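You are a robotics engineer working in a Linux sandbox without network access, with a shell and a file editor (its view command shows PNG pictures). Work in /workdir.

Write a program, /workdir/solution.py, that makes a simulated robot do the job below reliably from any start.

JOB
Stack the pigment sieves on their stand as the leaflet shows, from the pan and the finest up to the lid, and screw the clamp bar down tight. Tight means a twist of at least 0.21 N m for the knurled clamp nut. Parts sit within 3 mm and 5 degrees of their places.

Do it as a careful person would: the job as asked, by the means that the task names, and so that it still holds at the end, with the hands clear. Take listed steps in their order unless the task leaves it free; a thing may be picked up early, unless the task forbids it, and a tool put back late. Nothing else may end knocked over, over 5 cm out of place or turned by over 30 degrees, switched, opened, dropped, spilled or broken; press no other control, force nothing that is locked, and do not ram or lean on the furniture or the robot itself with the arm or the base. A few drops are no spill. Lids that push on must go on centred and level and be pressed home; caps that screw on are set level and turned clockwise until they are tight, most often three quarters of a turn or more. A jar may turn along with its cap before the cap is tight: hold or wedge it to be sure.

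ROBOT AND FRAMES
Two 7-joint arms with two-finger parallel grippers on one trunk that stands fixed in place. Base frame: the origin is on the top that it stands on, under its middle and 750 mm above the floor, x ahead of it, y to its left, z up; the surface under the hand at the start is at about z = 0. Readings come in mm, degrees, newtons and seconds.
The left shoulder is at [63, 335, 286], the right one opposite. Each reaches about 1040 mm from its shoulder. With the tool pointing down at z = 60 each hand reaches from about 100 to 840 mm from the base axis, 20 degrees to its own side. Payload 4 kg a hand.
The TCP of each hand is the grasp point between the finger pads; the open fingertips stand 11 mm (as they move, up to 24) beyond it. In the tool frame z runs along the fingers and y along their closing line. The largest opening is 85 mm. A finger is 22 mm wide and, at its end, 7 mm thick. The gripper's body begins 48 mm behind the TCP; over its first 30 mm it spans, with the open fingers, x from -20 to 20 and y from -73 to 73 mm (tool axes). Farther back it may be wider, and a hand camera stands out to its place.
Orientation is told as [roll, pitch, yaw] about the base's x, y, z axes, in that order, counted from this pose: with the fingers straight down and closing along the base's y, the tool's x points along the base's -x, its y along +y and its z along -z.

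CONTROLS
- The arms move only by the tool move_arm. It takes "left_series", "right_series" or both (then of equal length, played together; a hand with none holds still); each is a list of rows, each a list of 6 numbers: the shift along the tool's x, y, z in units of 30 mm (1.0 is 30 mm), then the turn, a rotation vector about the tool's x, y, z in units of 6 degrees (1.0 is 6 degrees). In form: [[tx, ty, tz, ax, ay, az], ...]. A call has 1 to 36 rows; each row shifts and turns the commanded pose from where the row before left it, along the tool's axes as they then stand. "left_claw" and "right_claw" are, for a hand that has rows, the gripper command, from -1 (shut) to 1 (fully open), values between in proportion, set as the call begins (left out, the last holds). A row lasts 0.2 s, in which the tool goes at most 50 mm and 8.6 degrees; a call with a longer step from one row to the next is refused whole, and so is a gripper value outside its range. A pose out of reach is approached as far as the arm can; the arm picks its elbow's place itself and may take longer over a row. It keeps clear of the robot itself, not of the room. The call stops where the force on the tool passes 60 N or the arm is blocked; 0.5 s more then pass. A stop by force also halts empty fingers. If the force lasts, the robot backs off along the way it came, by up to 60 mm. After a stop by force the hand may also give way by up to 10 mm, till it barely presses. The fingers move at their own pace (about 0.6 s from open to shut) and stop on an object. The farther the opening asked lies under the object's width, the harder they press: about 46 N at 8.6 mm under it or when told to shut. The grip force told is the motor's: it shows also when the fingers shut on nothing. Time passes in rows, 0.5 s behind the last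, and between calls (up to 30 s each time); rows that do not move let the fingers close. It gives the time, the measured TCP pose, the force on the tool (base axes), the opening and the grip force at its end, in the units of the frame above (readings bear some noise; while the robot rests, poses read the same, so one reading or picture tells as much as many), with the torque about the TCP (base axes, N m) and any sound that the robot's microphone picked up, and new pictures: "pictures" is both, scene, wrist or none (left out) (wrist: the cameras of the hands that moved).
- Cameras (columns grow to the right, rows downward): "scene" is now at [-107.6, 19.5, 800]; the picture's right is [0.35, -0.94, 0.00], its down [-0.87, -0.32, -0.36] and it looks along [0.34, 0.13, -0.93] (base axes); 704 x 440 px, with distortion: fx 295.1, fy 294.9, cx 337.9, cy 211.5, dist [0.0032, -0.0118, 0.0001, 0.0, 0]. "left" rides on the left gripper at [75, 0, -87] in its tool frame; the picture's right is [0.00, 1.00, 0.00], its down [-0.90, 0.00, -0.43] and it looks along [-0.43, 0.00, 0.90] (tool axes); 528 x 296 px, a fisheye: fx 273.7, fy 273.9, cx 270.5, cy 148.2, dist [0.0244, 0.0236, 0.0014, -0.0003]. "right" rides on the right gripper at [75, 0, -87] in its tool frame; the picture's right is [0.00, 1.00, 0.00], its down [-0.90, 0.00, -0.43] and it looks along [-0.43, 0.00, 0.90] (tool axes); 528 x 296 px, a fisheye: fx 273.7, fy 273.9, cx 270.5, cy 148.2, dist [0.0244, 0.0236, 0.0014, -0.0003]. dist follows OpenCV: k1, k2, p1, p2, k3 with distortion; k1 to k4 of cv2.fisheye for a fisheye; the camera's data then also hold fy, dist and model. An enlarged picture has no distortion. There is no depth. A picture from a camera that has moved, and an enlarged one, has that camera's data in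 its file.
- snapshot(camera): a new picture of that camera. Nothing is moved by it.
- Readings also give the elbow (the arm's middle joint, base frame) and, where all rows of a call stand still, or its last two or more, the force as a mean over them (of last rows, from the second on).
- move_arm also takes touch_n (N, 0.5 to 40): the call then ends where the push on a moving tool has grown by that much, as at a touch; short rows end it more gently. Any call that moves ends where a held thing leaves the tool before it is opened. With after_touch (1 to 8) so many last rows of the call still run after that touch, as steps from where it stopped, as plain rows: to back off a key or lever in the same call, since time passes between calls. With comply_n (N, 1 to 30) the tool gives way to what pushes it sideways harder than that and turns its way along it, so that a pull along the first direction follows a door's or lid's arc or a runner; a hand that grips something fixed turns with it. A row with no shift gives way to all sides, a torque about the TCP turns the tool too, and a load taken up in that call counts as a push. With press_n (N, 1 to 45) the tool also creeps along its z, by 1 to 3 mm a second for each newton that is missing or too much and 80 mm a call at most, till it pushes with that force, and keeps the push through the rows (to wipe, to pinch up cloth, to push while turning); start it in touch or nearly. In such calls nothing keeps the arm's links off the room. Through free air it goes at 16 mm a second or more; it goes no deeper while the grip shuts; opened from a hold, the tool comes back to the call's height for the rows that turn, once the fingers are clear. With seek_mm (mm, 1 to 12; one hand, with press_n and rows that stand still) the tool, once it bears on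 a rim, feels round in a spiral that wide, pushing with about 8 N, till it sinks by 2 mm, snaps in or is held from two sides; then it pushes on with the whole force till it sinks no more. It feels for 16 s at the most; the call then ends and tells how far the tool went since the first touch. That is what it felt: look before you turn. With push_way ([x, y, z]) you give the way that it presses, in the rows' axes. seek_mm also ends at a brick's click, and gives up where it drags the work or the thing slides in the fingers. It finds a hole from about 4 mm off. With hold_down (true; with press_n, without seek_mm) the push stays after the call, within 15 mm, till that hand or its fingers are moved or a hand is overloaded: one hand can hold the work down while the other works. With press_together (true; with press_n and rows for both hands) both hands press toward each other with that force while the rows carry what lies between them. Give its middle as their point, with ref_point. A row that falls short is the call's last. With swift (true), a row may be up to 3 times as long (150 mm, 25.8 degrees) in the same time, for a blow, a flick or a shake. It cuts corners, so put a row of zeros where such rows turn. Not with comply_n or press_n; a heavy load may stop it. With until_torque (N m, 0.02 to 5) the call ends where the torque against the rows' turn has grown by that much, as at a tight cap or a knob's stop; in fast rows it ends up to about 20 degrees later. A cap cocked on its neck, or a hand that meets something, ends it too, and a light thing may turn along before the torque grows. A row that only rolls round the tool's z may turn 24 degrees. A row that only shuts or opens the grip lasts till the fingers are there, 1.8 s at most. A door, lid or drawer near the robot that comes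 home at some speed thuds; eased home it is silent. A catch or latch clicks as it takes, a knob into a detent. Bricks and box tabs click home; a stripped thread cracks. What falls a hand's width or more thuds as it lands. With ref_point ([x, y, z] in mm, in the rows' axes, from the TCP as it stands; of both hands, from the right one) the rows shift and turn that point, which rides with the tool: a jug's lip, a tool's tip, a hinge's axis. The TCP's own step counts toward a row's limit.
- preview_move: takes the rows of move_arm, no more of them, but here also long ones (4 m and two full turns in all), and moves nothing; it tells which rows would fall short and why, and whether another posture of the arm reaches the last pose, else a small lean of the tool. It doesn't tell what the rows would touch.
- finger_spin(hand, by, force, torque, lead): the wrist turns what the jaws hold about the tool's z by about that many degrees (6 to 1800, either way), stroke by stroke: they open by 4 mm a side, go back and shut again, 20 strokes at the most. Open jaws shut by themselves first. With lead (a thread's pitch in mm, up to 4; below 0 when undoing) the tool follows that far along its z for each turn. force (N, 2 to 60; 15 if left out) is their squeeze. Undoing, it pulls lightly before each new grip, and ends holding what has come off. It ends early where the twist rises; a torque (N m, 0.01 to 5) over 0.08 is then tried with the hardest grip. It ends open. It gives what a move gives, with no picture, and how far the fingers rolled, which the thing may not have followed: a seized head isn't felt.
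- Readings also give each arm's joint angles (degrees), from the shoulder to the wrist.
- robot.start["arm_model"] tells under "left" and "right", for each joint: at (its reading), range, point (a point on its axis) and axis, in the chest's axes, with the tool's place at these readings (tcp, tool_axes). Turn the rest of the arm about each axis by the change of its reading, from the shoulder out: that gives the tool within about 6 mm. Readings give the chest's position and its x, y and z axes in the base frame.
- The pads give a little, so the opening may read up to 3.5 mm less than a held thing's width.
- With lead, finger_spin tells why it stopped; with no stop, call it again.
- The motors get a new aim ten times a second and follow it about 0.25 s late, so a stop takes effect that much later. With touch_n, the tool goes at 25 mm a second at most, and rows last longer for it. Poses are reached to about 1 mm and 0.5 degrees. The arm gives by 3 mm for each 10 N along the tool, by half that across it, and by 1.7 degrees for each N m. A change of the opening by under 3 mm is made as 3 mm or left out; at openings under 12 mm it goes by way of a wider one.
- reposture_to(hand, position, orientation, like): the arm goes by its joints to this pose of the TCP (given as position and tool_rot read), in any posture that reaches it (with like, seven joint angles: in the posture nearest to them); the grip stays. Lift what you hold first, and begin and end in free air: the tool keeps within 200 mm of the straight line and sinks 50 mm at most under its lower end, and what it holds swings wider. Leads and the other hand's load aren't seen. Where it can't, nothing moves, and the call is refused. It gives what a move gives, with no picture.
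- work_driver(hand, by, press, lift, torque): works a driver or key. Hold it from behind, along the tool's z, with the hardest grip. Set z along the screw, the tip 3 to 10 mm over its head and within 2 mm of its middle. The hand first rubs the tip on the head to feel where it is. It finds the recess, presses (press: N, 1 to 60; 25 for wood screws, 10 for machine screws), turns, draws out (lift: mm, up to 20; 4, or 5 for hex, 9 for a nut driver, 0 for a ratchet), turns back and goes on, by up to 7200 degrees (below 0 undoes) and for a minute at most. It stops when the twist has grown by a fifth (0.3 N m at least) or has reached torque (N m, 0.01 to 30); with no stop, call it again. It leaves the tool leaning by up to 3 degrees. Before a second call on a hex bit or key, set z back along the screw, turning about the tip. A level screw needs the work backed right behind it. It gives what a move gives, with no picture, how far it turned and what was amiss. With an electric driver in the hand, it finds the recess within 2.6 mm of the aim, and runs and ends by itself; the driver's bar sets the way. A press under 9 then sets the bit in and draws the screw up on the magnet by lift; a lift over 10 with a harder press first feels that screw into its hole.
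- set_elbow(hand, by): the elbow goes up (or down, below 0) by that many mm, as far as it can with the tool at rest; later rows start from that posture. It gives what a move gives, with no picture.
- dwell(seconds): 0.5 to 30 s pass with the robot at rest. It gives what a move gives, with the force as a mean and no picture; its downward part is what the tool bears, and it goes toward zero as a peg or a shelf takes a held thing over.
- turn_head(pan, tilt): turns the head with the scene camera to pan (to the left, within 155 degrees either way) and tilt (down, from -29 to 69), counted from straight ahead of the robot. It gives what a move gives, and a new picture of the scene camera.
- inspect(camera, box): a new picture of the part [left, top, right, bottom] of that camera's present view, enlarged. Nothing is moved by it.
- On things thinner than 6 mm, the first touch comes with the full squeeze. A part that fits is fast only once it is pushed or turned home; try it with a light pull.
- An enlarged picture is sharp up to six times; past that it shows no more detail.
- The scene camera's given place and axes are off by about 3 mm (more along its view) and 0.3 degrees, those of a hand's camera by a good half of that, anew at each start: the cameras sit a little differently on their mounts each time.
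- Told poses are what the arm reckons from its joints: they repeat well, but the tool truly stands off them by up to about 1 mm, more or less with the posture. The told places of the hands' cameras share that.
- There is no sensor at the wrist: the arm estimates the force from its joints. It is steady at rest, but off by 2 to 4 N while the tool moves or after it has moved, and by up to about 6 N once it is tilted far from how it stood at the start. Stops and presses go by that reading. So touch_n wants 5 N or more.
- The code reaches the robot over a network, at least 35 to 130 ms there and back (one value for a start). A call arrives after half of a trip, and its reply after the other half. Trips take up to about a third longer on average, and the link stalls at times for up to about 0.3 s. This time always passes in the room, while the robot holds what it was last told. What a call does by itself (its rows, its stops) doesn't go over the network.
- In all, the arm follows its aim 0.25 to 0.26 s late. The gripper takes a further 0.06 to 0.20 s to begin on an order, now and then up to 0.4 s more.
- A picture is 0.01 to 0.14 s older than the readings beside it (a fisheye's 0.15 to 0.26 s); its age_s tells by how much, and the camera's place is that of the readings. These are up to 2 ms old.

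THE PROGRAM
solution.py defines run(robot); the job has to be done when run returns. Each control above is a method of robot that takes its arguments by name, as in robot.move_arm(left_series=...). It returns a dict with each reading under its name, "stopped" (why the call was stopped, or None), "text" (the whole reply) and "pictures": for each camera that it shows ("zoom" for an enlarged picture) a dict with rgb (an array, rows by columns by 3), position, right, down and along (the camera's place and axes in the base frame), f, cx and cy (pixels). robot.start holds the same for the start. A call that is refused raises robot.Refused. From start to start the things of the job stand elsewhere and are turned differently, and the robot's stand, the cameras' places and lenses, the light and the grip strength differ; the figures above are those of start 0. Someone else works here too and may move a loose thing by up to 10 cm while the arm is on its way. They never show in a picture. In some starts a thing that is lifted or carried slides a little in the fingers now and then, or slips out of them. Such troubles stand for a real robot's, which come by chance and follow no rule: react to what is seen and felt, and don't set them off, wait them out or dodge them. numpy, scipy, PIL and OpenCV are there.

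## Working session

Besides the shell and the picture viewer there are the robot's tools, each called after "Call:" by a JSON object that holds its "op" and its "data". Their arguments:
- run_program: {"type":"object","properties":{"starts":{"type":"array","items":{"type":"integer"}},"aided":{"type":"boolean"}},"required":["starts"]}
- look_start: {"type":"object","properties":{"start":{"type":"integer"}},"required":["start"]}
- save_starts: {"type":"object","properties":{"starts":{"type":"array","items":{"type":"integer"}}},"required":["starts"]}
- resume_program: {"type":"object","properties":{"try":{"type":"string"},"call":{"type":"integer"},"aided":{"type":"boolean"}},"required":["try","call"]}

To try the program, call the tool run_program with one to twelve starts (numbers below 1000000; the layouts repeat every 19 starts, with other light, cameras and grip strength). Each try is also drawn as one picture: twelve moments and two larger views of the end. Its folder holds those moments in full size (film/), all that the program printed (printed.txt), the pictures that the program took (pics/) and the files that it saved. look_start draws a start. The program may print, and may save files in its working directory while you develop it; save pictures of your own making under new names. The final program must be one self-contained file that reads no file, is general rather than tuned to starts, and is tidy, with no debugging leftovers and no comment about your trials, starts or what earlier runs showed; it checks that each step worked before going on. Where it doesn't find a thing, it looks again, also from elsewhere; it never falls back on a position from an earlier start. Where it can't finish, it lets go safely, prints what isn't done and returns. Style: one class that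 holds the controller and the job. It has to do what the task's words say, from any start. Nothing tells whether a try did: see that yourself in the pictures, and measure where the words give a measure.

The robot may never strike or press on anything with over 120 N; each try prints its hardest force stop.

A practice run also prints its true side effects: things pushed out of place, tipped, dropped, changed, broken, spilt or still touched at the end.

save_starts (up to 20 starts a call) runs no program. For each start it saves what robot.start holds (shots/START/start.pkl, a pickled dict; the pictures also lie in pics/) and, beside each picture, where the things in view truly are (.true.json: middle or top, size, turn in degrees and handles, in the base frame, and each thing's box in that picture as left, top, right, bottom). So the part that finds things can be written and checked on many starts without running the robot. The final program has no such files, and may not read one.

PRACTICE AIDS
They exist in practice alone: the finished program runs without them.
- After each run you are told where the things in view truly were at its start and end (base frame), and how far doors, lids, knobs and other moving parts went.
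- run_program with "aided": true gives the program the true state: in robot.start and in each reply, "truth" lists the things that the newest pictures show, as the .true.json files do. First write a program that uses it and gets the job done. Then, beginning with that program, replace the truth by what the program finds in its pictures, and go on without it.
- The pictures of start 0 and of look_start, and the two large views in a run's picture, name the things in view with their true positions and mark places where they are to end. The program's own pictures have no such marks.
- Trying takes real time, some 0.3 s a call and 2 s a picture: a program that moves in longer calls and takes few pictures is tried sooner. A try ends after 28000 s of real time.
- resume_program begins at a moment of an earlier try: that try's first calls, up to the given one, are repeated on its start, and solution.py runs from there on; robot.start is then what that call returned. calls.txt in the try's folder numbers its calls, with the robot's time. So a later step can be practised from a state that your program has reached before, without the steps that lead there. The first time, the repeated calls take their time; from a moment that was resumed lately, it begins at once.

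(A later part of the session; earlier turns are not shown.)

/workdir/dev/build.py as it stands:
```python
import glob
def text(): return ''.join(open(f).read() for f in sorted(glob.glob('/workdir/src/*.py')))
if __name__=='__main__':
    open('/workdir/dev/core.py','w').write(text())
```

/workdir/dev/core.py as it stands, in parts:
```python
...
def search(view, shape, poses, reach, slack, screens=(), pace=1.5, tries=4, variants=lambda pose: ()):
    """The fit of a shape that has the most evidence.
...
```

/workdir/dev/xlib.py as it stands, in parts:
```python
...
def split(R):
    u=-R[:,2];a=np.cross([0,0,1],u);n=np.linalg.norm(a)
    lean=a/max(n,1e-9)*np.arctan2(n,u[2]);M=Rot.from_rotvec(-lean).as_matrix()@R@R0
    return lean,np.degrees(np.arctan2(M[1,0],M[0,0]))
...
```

```bash
cd /workdir; echo '{}' > dev/cfg.json; python3 dev/build.py && cp dev/core.py solution.py && cp solution.py dev/clean_v2.py; python3 - <<'X'
import ast,re,collections
s=open('/workdir/solution.py').read();t=ast.parse(s)
words=collections.Counter(re.findall(r'[A-Za-z_]\w*',s))
names=set()
for n in ast.walk(t):
    if isinstance(n,(ast.FunctionDef,ast.ClassDef)): names.add(n.name)
    if isinstance(n,ast.Name) and isinstance(n.ctx,ast.Store): names.add(n.id)
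    if isinstance(n,ast.alias): names.add(n.asname or n.name)
print('once only:',[n for n in names if words[n]<2])
print('lines',s.count('\n'),'max',max(map(len,s.split('\n'))))
print([l for l in s.split('\n') if re.search(r'open\(|truth|print\(|/workdir|pickle|#(?! -)',l)])
X
md5sum solution.py; python3 -c "print([(s,s%19) for s in range(278,302)])"
```

```text
once only: ['__init__']
lines 1469 max 116
['# The edge evidence that a part in plain view gives at the least.', '# A tint is a hue, how far the hue may be off, and the least and most saturation.', '                print(f"Stopped: {trouble}.")', '        print(f"Not done: {left}." if left else "The sieves are stacked and both clamp nuts are tight.")']
6b38b54ba140720befc90f6792c158dc  solution.py
[(278, 12), (279, 13), (280, 14), (281, 15), (282, 16), (283, 17), (284, 18), (285, 0), (286, 1), (287, 2), (288, 3), (289, 4), (290, 5), (291, 6), (292, 7), (293, 8), (294, 9), (295, 10), (296, 11), (297, 12), (298, 13), (299, 14), (300, 15), (301, 16)]
```

Call:
{"op": "run_program", "data": {"starts": [278,279,280,281,282,283,284,285,286,287,288,289]}}

```text
start 278: the program ran to its end; ended at 811 s after 320 calls; force stops 0; side effects: none; picture: runs/035_start278/film.png
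truly, at the start (base frame, mm): steel pan middle [402.0, 43.0, 27.0], turned 67.0 degrees; blue test sieve middle [618.0, -305.0, 25.0], turned 165.0 degrees; green test sieve middle [650.0, 271.0, 25.0], turned 110.0 degrees; yellow test sieve middle [485.0, -198.0, 25.0], turned -119.0 degrees; orange test sieve middle [555.0, 171.0, 25.0], turned -106.0 degrees; red test sieve middle [545.0, -385.0, 25.0], turned -92.0 degrees; sieve lid middle [394.0, -297.0, 22.0], turned 87.0 degrees; clamp bar middle [631.0, -151.0, 17.0], turned 90.0 degrees; knurled clamp nut middle [557.0, 321.0, 9.0], turned 153.0 degrees; knurled clamp nut middle [457.0, 325.0, 7.0], turned -85.0 degrees; sieve stand middle [520.0, -50.0, 110.0], turned 90.0 degrees; pigment sieves work board middle [505.0, -50.0, 5.0], turned 90.0 degrees; pigment sieves leaflet middle [220.0, 39.0, 133.0], turned 93.0 degrees
truly, at the end (base frame, mm): steel pan middle [521.0, -50.0, 41.0], turned 86.0 degrees; blue test sieve middle [521.0, -50.0, 65.0], turned -146.0 degrees; green test sieve middle [521.0, -50.0, 86.0], turned 73.0 degrees; yellow test sieve middle [521.0, -50.0, 108.0], turned -93.0 degrees; orange test sieve middle [521.0, -51.0, 130.0], turned -133.0 degrees; red test sieve middle [521.0, -51.0, 152.0], turned -46.0 degrees; sieve lid middle [521.0, -51.0, 171.0], turned 111.0 degrees; clamp bar middle [520.0, -50.0, 190.0], turned 90.0 degrees; knurled clamp nut middle [520.0, 10.0, 203.0], turned 20.0 degrees; knurled clamp nut middle [520.0, -110.0, 203.0], turned -41.0 degrees; wet room sliding door middle [290.0, 773.0, 311.0], slid to 1060.0 (shut 0.0, open 1060.0)
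truly, parts that move: wet room sliding door slides from 0 (shut) to 1060 (open) mm: 1060 at the start, 1060 to 1060 on the way, 1060 at the end
The sieves are stacked and both clamp nuts are tight.

start 279: the program ran to its end; ended at 930 s after 412 calls; force stops 0; side effects: none; picture: runs/035_start279/film.png
truly, at the start (base frame, mm): steel pan middle [414.0, -86.0, 27.0], turned 7.0 degrees; blue test sieve middle [224.0, 437.0, 25.0], turned -151.0 degrees; green test sieve middle [180.0, -237.0, 25.0], turned 105.0 degrees; yellow test sieve middle [323.0, 242.0, 25.0], turned 115.0 degrees; orange test sieve middle [214.0, -146.0, 25.0], turned 134.0 degrees; red test sieve middle [358.0, 452.0, 25.0], turned 150.0 degrees; sieve lid middle [196.0, 242.0, 22.0], turned 42.0 degrees; clamp bar middle [139.0, 106.0, 15.0], turned 124.0 degrees; knurled clamp nut middle [312.0, -225.0, 18.0], turned -113.0 degrees; knurled clamp nut middle [263.0, -39.0, 18.0], turned 2.0 degrees; sieve stand middle [280.0, 100.0, 110.0], turned -90.0 degrees; pigment sieves leaflet middle [578.0, 149.0, 133.0], turned -89.0 degrees; pigment sieves work board middle [295.0, 100.0, 5.0], turned -90.0 degrees; wet room sliding door middle [509.0, -723.0, 311.0], slid to 1060.0 (shut 0.0, open 1060.0)
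truly, at the end (base frame, mm): steel pan middle [280.0, 100.0, 41.0], turned 3.0 degrees; blue test sieve middle [280.0, 100.0, 65.0], turned 130.0 degrees; green test sieve middle [280.0, 100.0, 86.0], turned 105.0 degrees; yellow test sieve middle [280.0, 100.0, 108.0], turned 71.0 degrees; orange test sieve middle [280.0, 99.0, 130.0], turned 164.0 degrees; red test sieve middle [280.0, 99.0, 152.0], turned 80.0 degrees; sieve lid middle [280.0, 100.0, 171.0], turned -20.0 degrees; clamp bar middle [280.0, 99.0, 190.0], turned 90.0 degrees; knurled clamp nut middle [280.0, 40.0, 203.0], turned -88.0 degrees; knurled clamp nut middle [280.0, 160.0, 203.0], turned 7.0 degrees; wet room sliding door middle [509.0, -723.0, 311.0], slid to 1060.0 (shut 0.0, open 1060.0); pigment sieves leaflet middle [578.0, 149.0, 133.0], turned -89.0 degrees
truly, parts that move: wet room sliding door slides from 0 (shut) to 1060 (open) mm: 1060 at the start, 1060 to 1060 on the way, 1060 at the end
The sieves are stacked and both clamp nuts are tight.

start 280: the program ran to its end; ended at 888 s after 414 calls; force stops 0; side effects: none; picture: runs/035_start280/film.png
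truly, at the start (base frame, mm): steel pan middle [458.0, -91.0, 27.0], turned 82.0 degrees; blue test sieve middle [175.0, 350.0, 20.0], turned -156.0 degrees; green test sieve middle [183.0, -82.0, 21.0], turned -70.0 degrees; yellow test sieve middle [467.0, 172.0, 25.0], turned 160.0 degrees; orange test sieve middle [440.0, -284.0, 25.0], turned 162.0 degrees; red test sieve middle [425.0, 328.0, 25.0], turned -42.0 degrees; sieve lid middle [187.0, 190.0, 19.0], turned -16.0 degrees; clamp bar middle [184.0, 90.0, 15.0], turned 174.0 degrees; knurled clamp nut middle [261.0, -284.0, 18.0], turned 179.0 degrees; knurled clamp nut middle [514.0, -230.0, 7.0], turned -26.0 degrees; pigment sieves leaflet middle [644.0, 124.0, 133.0], turned -94.0 degrees; sieve stand middle [330.0, 50.0, 110.0], turned -90.0 degrees; pigment sieves work board middle [345.0, 50.0, 5.0], turned -90.0 degrees
truly, at the end (base frame, mm): steel pan middle [331.0, 50.0, 41.0], turned 81.0 degrees; blue test sieve middle [331.0, 50.0, 65.0], turned -168.0 degrees; green test sieve middle [330.0, 50.0, 86.0], turned -48.0 degrees; yellow test sieve middle [330.0, 50.0, 108.0], turned 137.0 degrees; orange test sieve middle [330.0, 50.0, 130.0], turned -149.0 degrees; red test sieve middle [330.0, 50.0, 152.0], turned -89.0 degrees; sieve lid middle [330.0, 50.0, 171.0], turned -31.0 degrees; clamp bar middle [331.0, 50.0, 190.0], turned 90.0 degrees; knurled clamp nut middle [330.0, -10.0, 203.0], turned -152.0 degrees; knurled clamp nut middle [330.0, 110.0, 203.0], turned 42.0 degrees; wet room sliding door middle [559.0, -773.0, 311.0], slid to 1060.0 (shut 0.0, open 1060.0)
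truly, parts that move: wet room sliding door slides from 0 (shut) to 1060 (open) mm: 1060 at the start, 1060 to 1060 on the way, 1060 at the end
The sieves are stacked and both clamp nuts are tight.

start 281: the program ran to its end; ended at 787 s after 312 calls; force stops 0; side effects: none; picture: runs/035_start281/film.png
truly, at the start (base frame, mm): steel pan middle [516.0, 141.0, 27.0], turned 176.0 degrees; blue test sieve middle [688.0, -279.0, 14.0], turned -22.0 degrees; green test sieve middle [628.0, 203.0, 25.0], turned 107.0 degrees; yellow test sieve middle [421.0, -27.0, 25.0], turned -12.0 degrees; orange test sieve middle [513.0, 290.0, 25.0], turned 113.0 degrees; red test sieve middle [440.0, -420.0, 22.0], turned 167.0 degrees; sieve lid middle [537.0, -247.0, 22.0], turned -87.0 degrees; clamp bar middle [651.0, -32.0, 17.0], turned 126.0 degrees; knurled clamp nut middle [369.0, 221.0, 18.0], turned 74.0 degrees; knurled clamp nut middle [397.0, 293.0, 18.0], turned 27.0 degrees; sieve stand middle [520.0, -50.0, 110.0], turned 90.0 degrees; pigment sieves work board middle [505.0, -50.0, 5.0], turned 90.0 degrees; pigment sieves leaflet middle [208.0, 10.0, 133.0], turned 96.0 degrees
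truly, at the end (base frame, mm): steel pan middle [520.0, -50.0, 41.0], turned 177.0 degrees; blue test sieve middle [520.0, -50.0, 65.0], turned 19.0 degrees; green test sieve middle [520.0, -50.0, 86.0], turned 82.0 degrees; yellow test sieve middle [521.0, -50.0, 108.0], turned 50.0 degrees; orange test sieve middle [521.0, -50.0, 130.0], turned 81.0 degrees; red test sieve middle [520.0, -50.0, 152.0], turned -70.0 degrees; sieve lid middle [520.0, -49.0, 171.0], turned -69.0 degrees; clamp bar middle [521.0, -50.0, 190.0], turned -90.0 degrees; knurled clamp nut middle [520.0, -110.0, 203.0], turned 40.0 degrees; knurled clamp nut middle [520.0, 10.0, 203.0], turned -18.0 degrees; wet room sliding door middle [290.0, 773.0, 311.0], slid to 1060.0 (shut 0.0, open 1060.0)
truly, parts that move: wet room sliding door slides from 0 (shut) to 1060 (open) mm: 1060 at the start, 1060 to 1060 on the way, 1060 at the end
The sieves are stacked and both clamp nuts are tight.

start 282: the program ran to its end; ended at 883 s after 418 calls; force stops 0; side effects: none; picture: runs/035_start282/film.png
truly, at the start (base frame, mm): steel pan middle [337.0, -193.0, 27.0], turned -85.0 degrees; blue test sieve middle [241.0, 205.0, 25.0], turned 31.0 degrees; green test sieve middle [299.0, -352.0, 25.0], turned 170.0 degrees; yellow test sieve middle [450.0, -133.0, 25.0], turned 146.0 degrees; orange test sieve middle [184.0, -342.0, 21.0], turned -126.0 degrees; red test sieve middle [418.0, 218.0, 25.0], turned 2.0 degrees; sieve lid middle [342.0, 306.0, 22.0], turned 45.0 degrees; clamp bar middle [299.0, 67.0, 17.0], turned 178.0 degrees; knurled clamp nut middle [215.0, -159.0, 18.0], turned -33.0 degrees; knurled clamp nut middle [368.0, -301.0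, 18.0], turned -179.0 degrees; pigment sieves leaflet middle [633.0, -7.0, 133.0], turned -86.0 degrees; sieve stand middle [330.0, -50.0, 110.0], turned -90.0 degrees; pigment sieves work board middle [345.0, -50.0, 5.0], turned -90.0 degrees; wet room sliding door middle [560.0, -873.0, 311.0], slid to 1060.0 (shut 0.0, open 1060.0)
truly, at the end (base frame, mm): steel pan middle [330.0, -50.0, 41.0], turned -88.0 degrees; blue test sieve middle [330.0, -50.0, 65.0], turned 2.0 degrees; green test sieve middle [330.0, -50.0, 86.0], turned -161.0 degrees; yellow test sieve middle [330.0, -50.0, 108.0], turned 169.0 degrees; orange test sieve middle [330.0, -50.0, 130.0], turned -114.0 degrees; red test sieve middle [331.0, -50.0, 152.0], turned -36.0 degrees; sieve lid middle [331.0, -50.0, 171.0], turned -1.0 degrees; clamp bar middle [331.0, -50.0, 190.0], turned 90.0 degrees; knurled clamp nut middle [330.0, 10.0, 203.0], turned -67.0 degrees; knurled clamp nut middle [330.0, -110.0, 203.0], turned -154.0 degrees; folded blue t-shirt middle [523.0, 699.0, 31.0], turned -89.0 degrees
truly, parts that move: wet room sliding door slides from 0 (shut) to 1060 (open) mm: 1060 at the start, 1060 to 1060 on the way, 1060 at the end
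The sieves are stacked and both clamp nuts are tight.

start 283: the program ran to its end; ended at 827 s after 333 calls; force stops 0; side effects: none; picture: runs/035_start283/film.png
truly, at the start (base frame, mm): steel pan middle [465.0, 110.0, 27.0], turned -107.0 degrees; blue test sieve middle [693.0, -259.0, 14.0], turned 93.0 degrees; green test sieve middle [562.0, 89.0, 25.0], turned -177.0 degrees; yellow test sieve middle [397.0, -236.0, 25.0], turned -9.0 degrees; orange test sieve middle [490.0, 294.0, 25.0], turned 103.0 degrees; red test sieve middle [472.0, -417.0, 23.0], turned -124.0 degrees; sieve lid middle [620.0, -231.0, 22.0], turned 84.0 degrees; clamp bar middle [620.0, -50.0, 17.0], turned 90.0 degrees; knurled clamp nut middle [423.0, 320.0, 10.0], turned -71.0 degrees; knurled clamp nut middle [627.0, 76.0, 18.0], turned 99.0 degrees; pigment sieves leaflet middle [203.0, 11.0, 133.0], turned 95.0 degrees; sieve stand middle [520.0, -50.0, 110.0], turned 90.0 degrees; pigment sieves work board middle [505.0, -50.0, 5.0], turned 90.0 degrees
truly, at the end (base frame, mm): steel pan middle [520.0, -50.0, 41.0], turned -108.0 degrees; blue test sieve middle [521.0, -50.0, 65.0], turned 121.0 degrees; green test sieve middle [521.0, -50.0, 86.0], turned -160.0 degrees; yellow test sieve middle [520.0, -50.0, 108.0], turned 18.0 degrees; orange test sieve middle [520.0, -50.0, 130.0], turned 63.0 degrees; red test sieve middle [520.0, -50.0, 152.0], turned 2.0 degrees; sieve lid middle [520.0, -50.0, 171.0], turned 101.0 degrees; clamp bar middle [521.0, -49.0, 190.0], turned 90.0 degrees; knurled clamp nut middle [520.0, -110.0, 203.0], turned 137.0 degrees; knurled clamp nut middle [520.0, 10.0, 203.0], turned 88.0 degrees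; wet room sliding door middle [290.0, 773.0, 311.0], slid to 1060.0 (shut 0.0, open 1060.0)
truly, parts that move: wet room sliding door slides from 0 (shut) to 1060 (open) mm: 1060 at the start, 1060 to 1060 on the way, 1060 at the end
The sieves are stacked and both clamp nuts are tight.

start 284: the program ran to its end; ended at 855 s after 373 calls; force stops 0; side effects: none; picture: runs/035_start284/film.png
truly, at the start (base frame, mm): steel pan middle [451.0, 29.0, 27.0], turned -80.0 degrees; blue test sieve middle [244.0, 416.0, 23.0], turned 95.0 degrees; green test sieve middle [510.0, -248.0, 20.0], turned 166.0 degrees; yellow test sieve middle [329.0, -101.0, 25.0], turned -131.0 degrees; orange test sieve middle [186.0, -169.0, 22.0], turned -53.0 degrees; red test sieve middle [434.0, 311.0, 25.0], turned 85.0 degrees; sieve lid middle [230.0, 253.0, 22.0], turned 93.0 degrees; clamp bar middle [184.0, 102.0, 15.0], turned -119.0 degrees; knurled clamp nut middle [208.0, -60.0, 18.0], turned -155.0 degrees; knurled clamp nut middle [343.0, -261.0, 18.0], turned -1.0 degrees; sieve stand middle [330.0, 50.0, 110.0], turned -90.0 degrees; pigment sieves leaflet middle [656.0, 89.0, 133.0], turned -99.0 degrees; pigment sieves work board middle [345.0, 50.0, 5.0], turned -90.0 degrees
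truly, at the end (base frame, mm): steel pan middle [331.0, 50.0, 41.0], turned -64.0 degrees; blue test sieve middle [330.0, 50.0, 65.0], turned -41.0 degrees; green test sieve middle [330.0, 50.0, 86.0], turned -140.0 degrees; yellow test sieve middle [331.0, 50.0, 108.0], turned -107.0 degrees; orange test sieve middle [331.0, 50.0, 130.0], turned -33.0 degrees; red test sieve middle [331.0, 50.0, 152.0], turned 44.0 degrees; sieve lid middle [331.0, 50.0, 171.0], turned 79.0 degrees; clamp bar middle [331.0, 50.0, 190.0], turned -90.0 degrees; knurled clamp nut middle [330.0, 110.0, 203.0], turned -180.0 degrees; knurled clamp nut middle [330.0, -10.0, 203.0], turned 20.0 degrees; wet room sliding door middle [559.0, -773.0, 311.0], slid to 1060.0 (shut 0.0, open 1060.0)
truly, parts that move: wet room sliding door slides from 0 (shut) to 1060 (open) mm: 1060 at the start, 1060 to 1060 on the way, 1060 at the end
The sieves are stacked and both clamp nuts are tight.

start 285: the program ran to its end; ended at 957 s after 427 calls; force stops 0; side effects: none; picture: runs/035_start285/film.png
truly, at the start (base frame, mm): steel pan middle [440.0, -171.0, 27.0], turned -32.0 degrees; blue test sieve middle [299.0, 348.0, 25.0], turned 178.0 degrees; green test sieve middle [478.0, -305.0, 25.0], turned 174.0 degrees; yellow test sieve middle [333.0, 192.0, 25.0], turned 13.0 degrees; orange test sieve middle [259.0, -199.0, 25.0], turned -46.0 degrees; red test sieve middle [446.0, 295.0, 25.0], turned 177.0 degrees; sieve lid middle [234.0, 247.0, 22.0], turned -26.0 degrees; clamp bar middle [187.0, 92.0, 15.0], turned 140.0 degrees; knurled clamp nut middle [186.0, -254.0, 12.0], turned 93.0 degrees; knurled clamp nut middle [249.0, -306.0,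 18.0], turned 135.0 degrees; wet room sliding door middle [559.0, -773.0, 311.0], slid to 1060.0 (shut 0.0, open 1060.0); pigment sieves leaflet middle [657.0, 17.0, 133.0], turned -103.0 degrees; sieve stand middle [330.0, 50.0, 110.0], turned -90.0 degrees; pigment sieves work board middle [345.0, 50.0, 5.0], turned -90.0 degrees
truly, at the end (base frame, mm): steel pan middle [331.0, 50.0, 41.0], turned -29.0 degrees; blue test sieve middle [331.0, 50.0, 65.0], turned 122.0 degrees; green test sieve middle [331.0, 50.0, 86.0], turned -138.0 degrees; yellow test sieve middle [331.0, 50.0, 108.0], turned -5.0 degrees; orange test sieve middle [332.0, 50.0, 130.0], turned -23.0 degrees; red test sieve middle [332.0, 50.0, 152.0], turned 144.0 degrees; sieve lid middle [332.0, 50.0, 171.0], turned -40.0 degrees; clamp bar middle [331.0, 50.0, 190.0], turned 90.0 degrees; knurled clamp nut middle [331.0, 110.0, 203.0], turned 94.0 degrees; knurled clamp nut middle [330.0, -10.0, 203.0], turned 175.0 degrees; wet room sliding door middle [559.0, -773.0, 311.0], slid to 1060.0 (shut 0.0, open 1060.0)
truly, parts that move: wet room sliding door slides from 0 (shut) to 1060 (open) mm: 1060 at the start, 1060 to 1060 on the way, 1060 at the end
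The sieves are stacked and both clamp nuts are tight.

start 286: the program ran to its end; ended at 850 s after 381 calls; force stops 0; side effects: none; picture: runs/035_start286/film.png
truly, at the start (base frame, mm): steel pan middle [441.0, -119.0, 27.0], turned -50.0 degrees; blue test sieve middle [222.0, 236.0, 25.0], turned 108.0 degrees; green test sieve middle [205.0, -256.0, 25.0], turned 8.0 degrees; yellow test sieve middle [451.0, 45.0, 25.0], turned 102.0 degrees; orange test sieve middle [506.0, -373.0, 21.0], turned -177.0 degrees; red test sieve middle [209.0, 76.0, 25.0], turned -36.0 degrees; sieve lid middle [309.0, 309.0, 22.0], turned -1.0 degrees; clamp bar middle [206.0, -129.0, 17.0], turned -63.0 degrees; knurled clamp nut middle [373.0, -389.0, 18.0], turned -116.0 degrees; knurled clamp nut middle [361.0, -303.0, 18.0], turned -29.0 degrees; pigment sieves leaflet middle [652.0, 12.0, 133.0], turned -100.0 degrees; wet room sliding door middle [559.0, -873.0, 311.0], slid to 1060.0 (shut 0.0, open 1060.0); sieve stand middle [330.0, -50.0, 110.0], turned -90.0 degrees; pigment sieves work board middle [345.0, -50.0, 5.0], turned -90.0 degrees
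truly, at the end (base frame, mm): steel pan middle [330.0, -50.0, 41.0], turned -50.0 degrees; blue test sieve middle [330.0, -50.0, 65.0], turned 86.0 degrees; green test sieve middle [331.0, -50.0, 86.0], turned 20.0 degrees; yellow test sieve middle [330.0, -51.0, 108.0], turned 85.0 degrees; orange test sieve middle [330.0, -50.0, 130.0], turned -132.0 degrees; red test sieve middle [330.0, -51.0, 152.0], turned -28.0 degrees; sieve lid middle [331.0, -51.0, 171.0], turned -50.0 degrees; clamp bar middle [331.0, -50.0, 190.0], turned -90.0 degrees; knurled clamp nut middle [330.0, -110.0, 203.0], turned -106.0 degrees; knurled clamp nut middle [330.0, 10.0, 203.0], turned 13.0 degrees; folded blue t-shirt middle [523.0, 699.0, 31.0], turned -89.0 degrees
truly, parts that move: wet room sliding door slides from 0 (shut) to 1060 (open) mm: 1060 at the start, 1060 to 1060 on the way, 1060 at the end
The sieves are stacked and both clamp nuts are tight.

start 287: the program ran to its end; ended at 842 s after 350 calls; force stops 0; side effects: none; picture: runs/035_start287/film.png
truly, at the start (base frame, mm): steel pan middle [387.0, 191.0, 27.0], turned 138.0 degrees; blue test sieve middle [599.0, -251.0, 25.0], turned 1.0 degrees; green test sieve middle [413.0, 343.0, 25.0], turned 39.0 degrees; yellow test sieve middle [397.0, 74.0, 25.0], turned -55.0 degrees; orange test sieve middle [663.0, -91.0, 22.0], turned 91.0 degrees; red test sieve middle [594.0, -180.0, 25.0], turned -82.0 degrees; sieve lid middle [509.0, -367.0, 20.0], turned -169.0 degrees; clamp bar middle [602.0, 1.0, 17.0], turned -89.0 degrees; knurled clamp nut middle [494.0, 353.0, 18.0], turned -162.0 degrees; knurled clamp nut middle [596.0, 274.0, 18.0], turned -126.0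 degrees; pigment sieves leaflet middle [198.0, -54.0, 133.0], turned 88.0 degrees; sieve stand middle [520.0, 0.0, 110.0], turned 90.0 degrees; pigment sieves work board middle [505.0, 0.0, 5.0], turned 90.0 degrees
truly, at the end (base frame, mm): steel pan middle [521.0, 0.0, 41.0], turned 139.0 degrees; blue test sieve middle [521.0, 0.0, 65.0], turned -3.0 degrees; green test sieve middle [521.0, -1.0, 86.0], turned -1.0 degrees; yellow test sieve middle [521.0, 0.0, 108.0], turned -55.0 degrees; orange test sieve middle [521.0, 0.0, 130.0], turned 134.0 degrees; red test sieve middle [520.0, 0.0, 152.0], turned -60.0 degrees; sieve lid middle [520.0, 0.0, 171.0], turned -45.0 degrees; clamp bar middle [521.0, 1.0, 190.0], turned -90.0 degrees; knurled clamp nut middle [520.0, 60.0, 203.0], turned 155.0 degrees; knurled clamp nut middle [520.0, -60.0, 203.0], turned -178.0 degrees
The sieves are stacked and both clamp nuts are tight.

start 288: the program ran to its end; ended at 912 s after 427 calls; force stops 0; side effects: none; picture: runs/035_start288/film.png
truly, at the start (base frame, mm): steel pan middle [361.0, 8.0, 27.0], turned -97.0 degrees; blue test sieve middle [231.0, 469.0, 25.0], turned 72.0 degrees; green test sieve middle [321.0, -121.0, 25.0], turned 30.0 degrees; yellow test sieve middle [444.0, 248.0, 25.0], turned 10.0 degrees; orange test sieve middle [210.0, -31.0, 25.0], turned -149.0 degrees; red test sieve middle [364.0, 499.0, 25.0], turned -81.0 degrees; sieve lid middle [182.0, 307.0, 18.0], turned 70.0 degrees; clamp bar middle [185.0, 116.0, 15.0], turned -10.0 degrees; knurled clamp nut middle [419.0, -225.0, 7.0], turned -63.0 degrees; knurled clamp nut middle [184.0, -100.0, 10.0], turned -12.0 degrees; pigment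 sieves leaflet middle [638.0, 167.0, 133.0], turned -95.0 degrees; sieve stand middle [330.0, 150.0, 110.0], turned -90.0 degrees; pigment sieves work board middle [345.0, 150.0, 5.0], turned -90.0 degrees
truly, at the end (base frame, mm): steel pan middle [330.0, 150.0, 41.0], turned -76.0 degrees; blue test sieve middle [330.0, 149.0, 65.0], turned -8.0 degrees; green test sieve middle [330.0, 150.0, 86.0], turned 40.0 degrees; yellow test sieve middle [330.0, 149.0, 108.0], turned -19.0 degrees; orange test sieve middle [330.0, 149.0, 130.0], turned -148.0 degrees; red test sieve middle [330.0, 149.0, 152.0], turned -144.0 degrees; sieve lid middle [330.0, 149.0, 171.0], turned 54.0 degrees; clamp bar middle [331.0, 150.0, 190.0], turned -90.0 degrees; knurled clamp nut middle [330.0, 210.0, 203.0], turned -108.0 degrees; knurled clamp nut middle [330.0, 90.0, 203.0], turned -4.0 degrees; wet room sliding door middle [559.0, -673.0, 311.0], slid to 1060.0 (shut 0.0, open 1060.0); pigment sieves leaflet middle [638.0, 167.0, 133.0], turned -95.0 degrees
truly, parts that move: wet room sliding door slides from 0 (shut) to 1060 (open) mm: 1060 at the start, 1060 to 1060 on the way, 1060 at the end
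The sieves are stacked and both clamp nuts are tight.

start 289: the program ran to its end; ended at 966 s after 453 calls; force stops 0; side effects: none; picture: runs/035_start289/film.png
truly, at the start (base frame, mm): steel pan middle [354.0, -88.0, 27.0], turned 51.0 degrees; blue test sieve middle [183.0, 298.0, 21.0], turned 52.0 degrees; green test sieve middle [296.0, -192.0, 25.0], turned -36.0 degrees; yellow test sieve middle [454.0, 47.0, 25.0], turned -109.0 degrees; orange test sieve middle [291.0, -306.0, 25.0], turned 58.0 degrees; red test sieve middle [297.0, 206.0, 25.0], turned 38.0 degrees; sieve lid middle [186.0, 208.0, 19.0], turned 138.0 degrees; clamp bar middle [183.0, -9.0, 15.0], turned -55.0 degrees; knurled clamp nut middle [381.0, -183.0, 18.0], turned -70.0 degrees; knurled clamp nut middle [207.0, -277.0, 18.0], turned -36.0 degrees; wet room sliding door middle [559.0, -773.0, 311.0], slid to 1060.0 (shut 0.0, open 1060.0); pigment sieves leaflet middle [657.0, 36.0, 133.0], turned -77.0 degrees; sieve stand middle [330.0, 50.0, 110.0], turned -90.0 degrees; pigment sieves work board middle [345.0, 50.0, 5.0], turned -90.0 degrees
truly, at the end (base frame, mm): steel pan middle [330.0, 50.0, 41.0], turned 36.0 degrees; blue test sieve middle [331.0, 50.0, 65.0], turned 26.0 degrees; green test sieve middle [330.0, 50.0, 86.0], turned -16.0 degrees; yellow test sieve middle [331.0, 50.0, 108.0], turned -112.0 degrees; orange test sieve middle [331.0, 50.0, 130.0], turned 108.0 degrees; red test sieve middle [331.0, 50.0, 152.0], turned 8.0 degrees; sieve lid middle [331.0, 50.0, 171.0], turned 118.0 degrees; clamp bar middle [330.0, 51.0, 190.0], turned -91.0 degrees; knurled clamp nut middle [330.0, -10.0, 203.0], turned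 -62.0 degrees; knurled clamp nut middle [330.0, 110.0, 203.0], turned -42.0 degrees; wet room sliding door middle [559.0, -773.0, 311.0], slid to 1060.0 (shut 0.0, open 1060.0)
truly, parts that move: wet room sliding door slides from 0 (shut) to 1060 (open) mm: 1060 at the start, 1060 to 1060 on the way, 1060 at the end
The sieves are stacked and both clamp nuts are tight.
```

```bash
cd /workdir; ls runs/035_start289; ls runs/035_start289/film; cut -c1-260 runs/035_start289/calls.txt | tail -22
```

```text
calls.txt
film
film.png
pics
printed.txt
solution.py
00_0s.png
01_24s.png
02_91s.png
03_118s.png
04_148s.png
05_185s.png
06_258s.png
07_321s.png
08_403s.png
09_487s.png
10_830s.png
11_966s.png
432 836.4 s move_arm
433 836.5 s inspect
434 837.6 s move_arm
435 838.8 s move_arm
436 901.0 s finger_spin
437 902.3 s move_arm
438 903.3 s move_arm
439 907.7 s move_arm
440 907.8 s inspect
441 909.0 s move_arm
442 910.2 s move_arm
443 950.1 s finger_spin
444 951.3 s move_arm
445 953.3 s move_arm
446 954.7 s move_arm
447 955.8 s move_arm
448 956.8 s move_arm
449 957.8 s move_arm
450 962.2 s move_arm
451 962.3 s inspect
452 962.6 s preview_move
453 966.4 s move_arm
```

View /workdir/runs/035_start289/film.png

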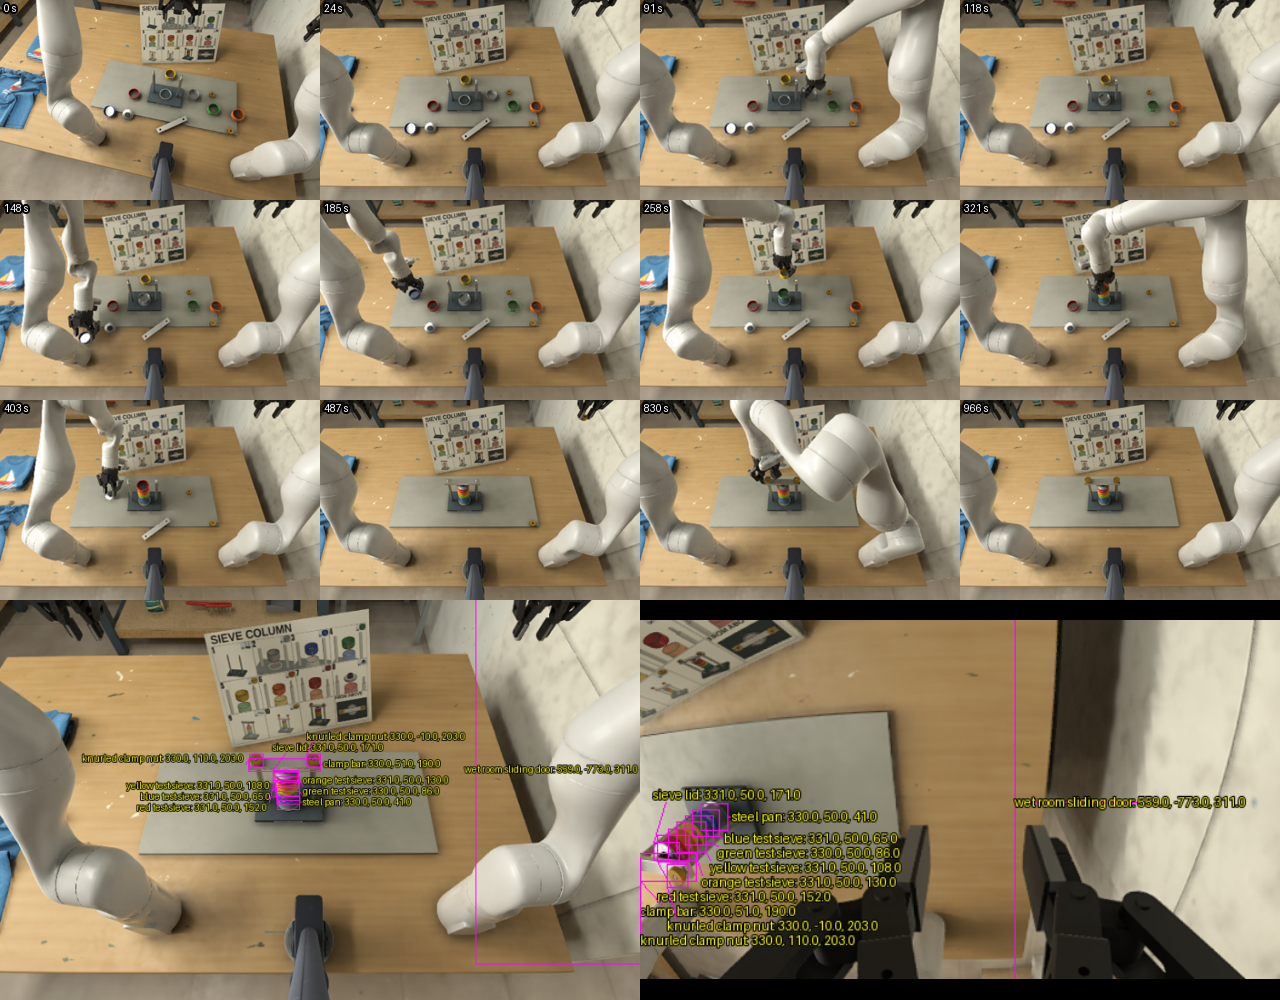

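```bash
cd /workdir; ls runs/035_start289/pics | head -12; f=$(ls runs/035_start289/pics/*.json | sed -n 20p); cat $f | head -c 700; echo; for d in runs/035_*; do echo $d heads $(grep -c turn_head $d/calls.txt) insp $(grep -c inspect $d/calls.txt) spins $(grep -c finger_spin $d/calls.txt) repost $(grep -c reposture $d/calls.txt); done; cmp solution.py runs/035_start289/solution.py && echo same
```

```text
000_left.json
000_left.png
000_right.json
000_right.png
000_scene.json
000_scene.png
009_scene.json
009_scene.png
010_zoom.json
010_zoom.png
011_scene.json
011_scene.png
{"position": [334.8, 243.4, 175.7], "right": [-0.2411, -0.9665, -0.0882], "down": [-0.5629, 0.0652, 0.824], "along": [-0.7905, 0.2483, -0.5598], "f": 992.5, "cx": 255.8, "cy": 427.5, "age_s": 0.233}
runs/035_start278 heads 2 insp 66 spins 6 repost 0
runs/035_start279 heads 2 insp 86 spins 7 repost 1
runs/035_start280 heads 2 insp 87 spins 6 repost 3
runs/035_start281 heads 2 insp 65 spins 6 repost 0
runs/035_start282 heads 2 insp 89 spins 6 repost 1
runs/035_start283 heads 3 insp 68 spins 7 repost 1
runs/035_start284 heads 2 insp 77 spins 6 repost 1
runs/035_start285 heads 2 insp 87 spins 8 repost 1
runs/035_start286 heads 3 insp 80 spins 6 repost 1
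runs/035_start287 heads 2 insp 73 spins 6 repost 0
runs/035_start288 heads 3 insp 93 spins 7 repost 0
runs/035_start289 heads 3 insp 99 spins 6 repost 0
same
```

```bash
cd /workdir; mkdir -p v; cat > dev/wide.py <<'X'
"""lists the wide hand-camera looks of clean runs; sheets of the pictures just before and at each"""
import sys,glob,json,os,numpy as np,cv2
rows=[]
for d in sys.argv[1:]:
    calls={int(l.split()[0]):l.split() for l in open(d+'/calls.txt') if l[:1].isdigit()}
    pics=sorted(glob.glob(d+'/pics/*_zoom.json'));out=[]
    for k,p in enumerate(pics):
        m=json.load(open(p));n=int(os.path.basename(p)[:3]);im=cv2.imread(p[:-4]+'png')
        if m['position'][2]>700 or k<9: continue
        wide=im.shape[1]/m['f']
        if wide>1.25:
            prev=json.load(open(pics[k-1]));moved=np.linalg.norm(np.subtract(prev['position'],m['position']))
            out.append(f"{n}@{calls[n][1]}s:{'same' if moved<3 else 'MOVED'}({wide:.1f})")
    print(d[5:],*out)
X
python3 dev/wide.py runs/035_*
```

```text
035_start278 242@349.4s:MOVED(1.3)
035_start279 315@519.0s:MOVED(1.3) 389@842.2s:same(2.0)
035_start280 403@843.1s:same(1.5)
035_start281
035_start282 127@193.3s:same(1.9) 326@497.3s:MOVED(1.3)
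035_start283
035_start284
035_start285
035_start286 47@103.7s:MOVED(1.4) 307@422.2s:MOVED(1.3)
035_start287 278@477.0s:MOVED(1.3)
035_start288 74@131.1s:MOVED(1.4) 77@133.2s:MOVED(1.4) 84@138.1s:MOVED(1.4) 95@151.1s:same(2.1) 323@435.1s:MOVED(1.3)
035_start289 87@156.6s:MOVED(1.4) 102@176.6s:MOVED(1.4) 222@332.2s:MOVED(1.4) 288@422.1s:MOVED(1.4)
```

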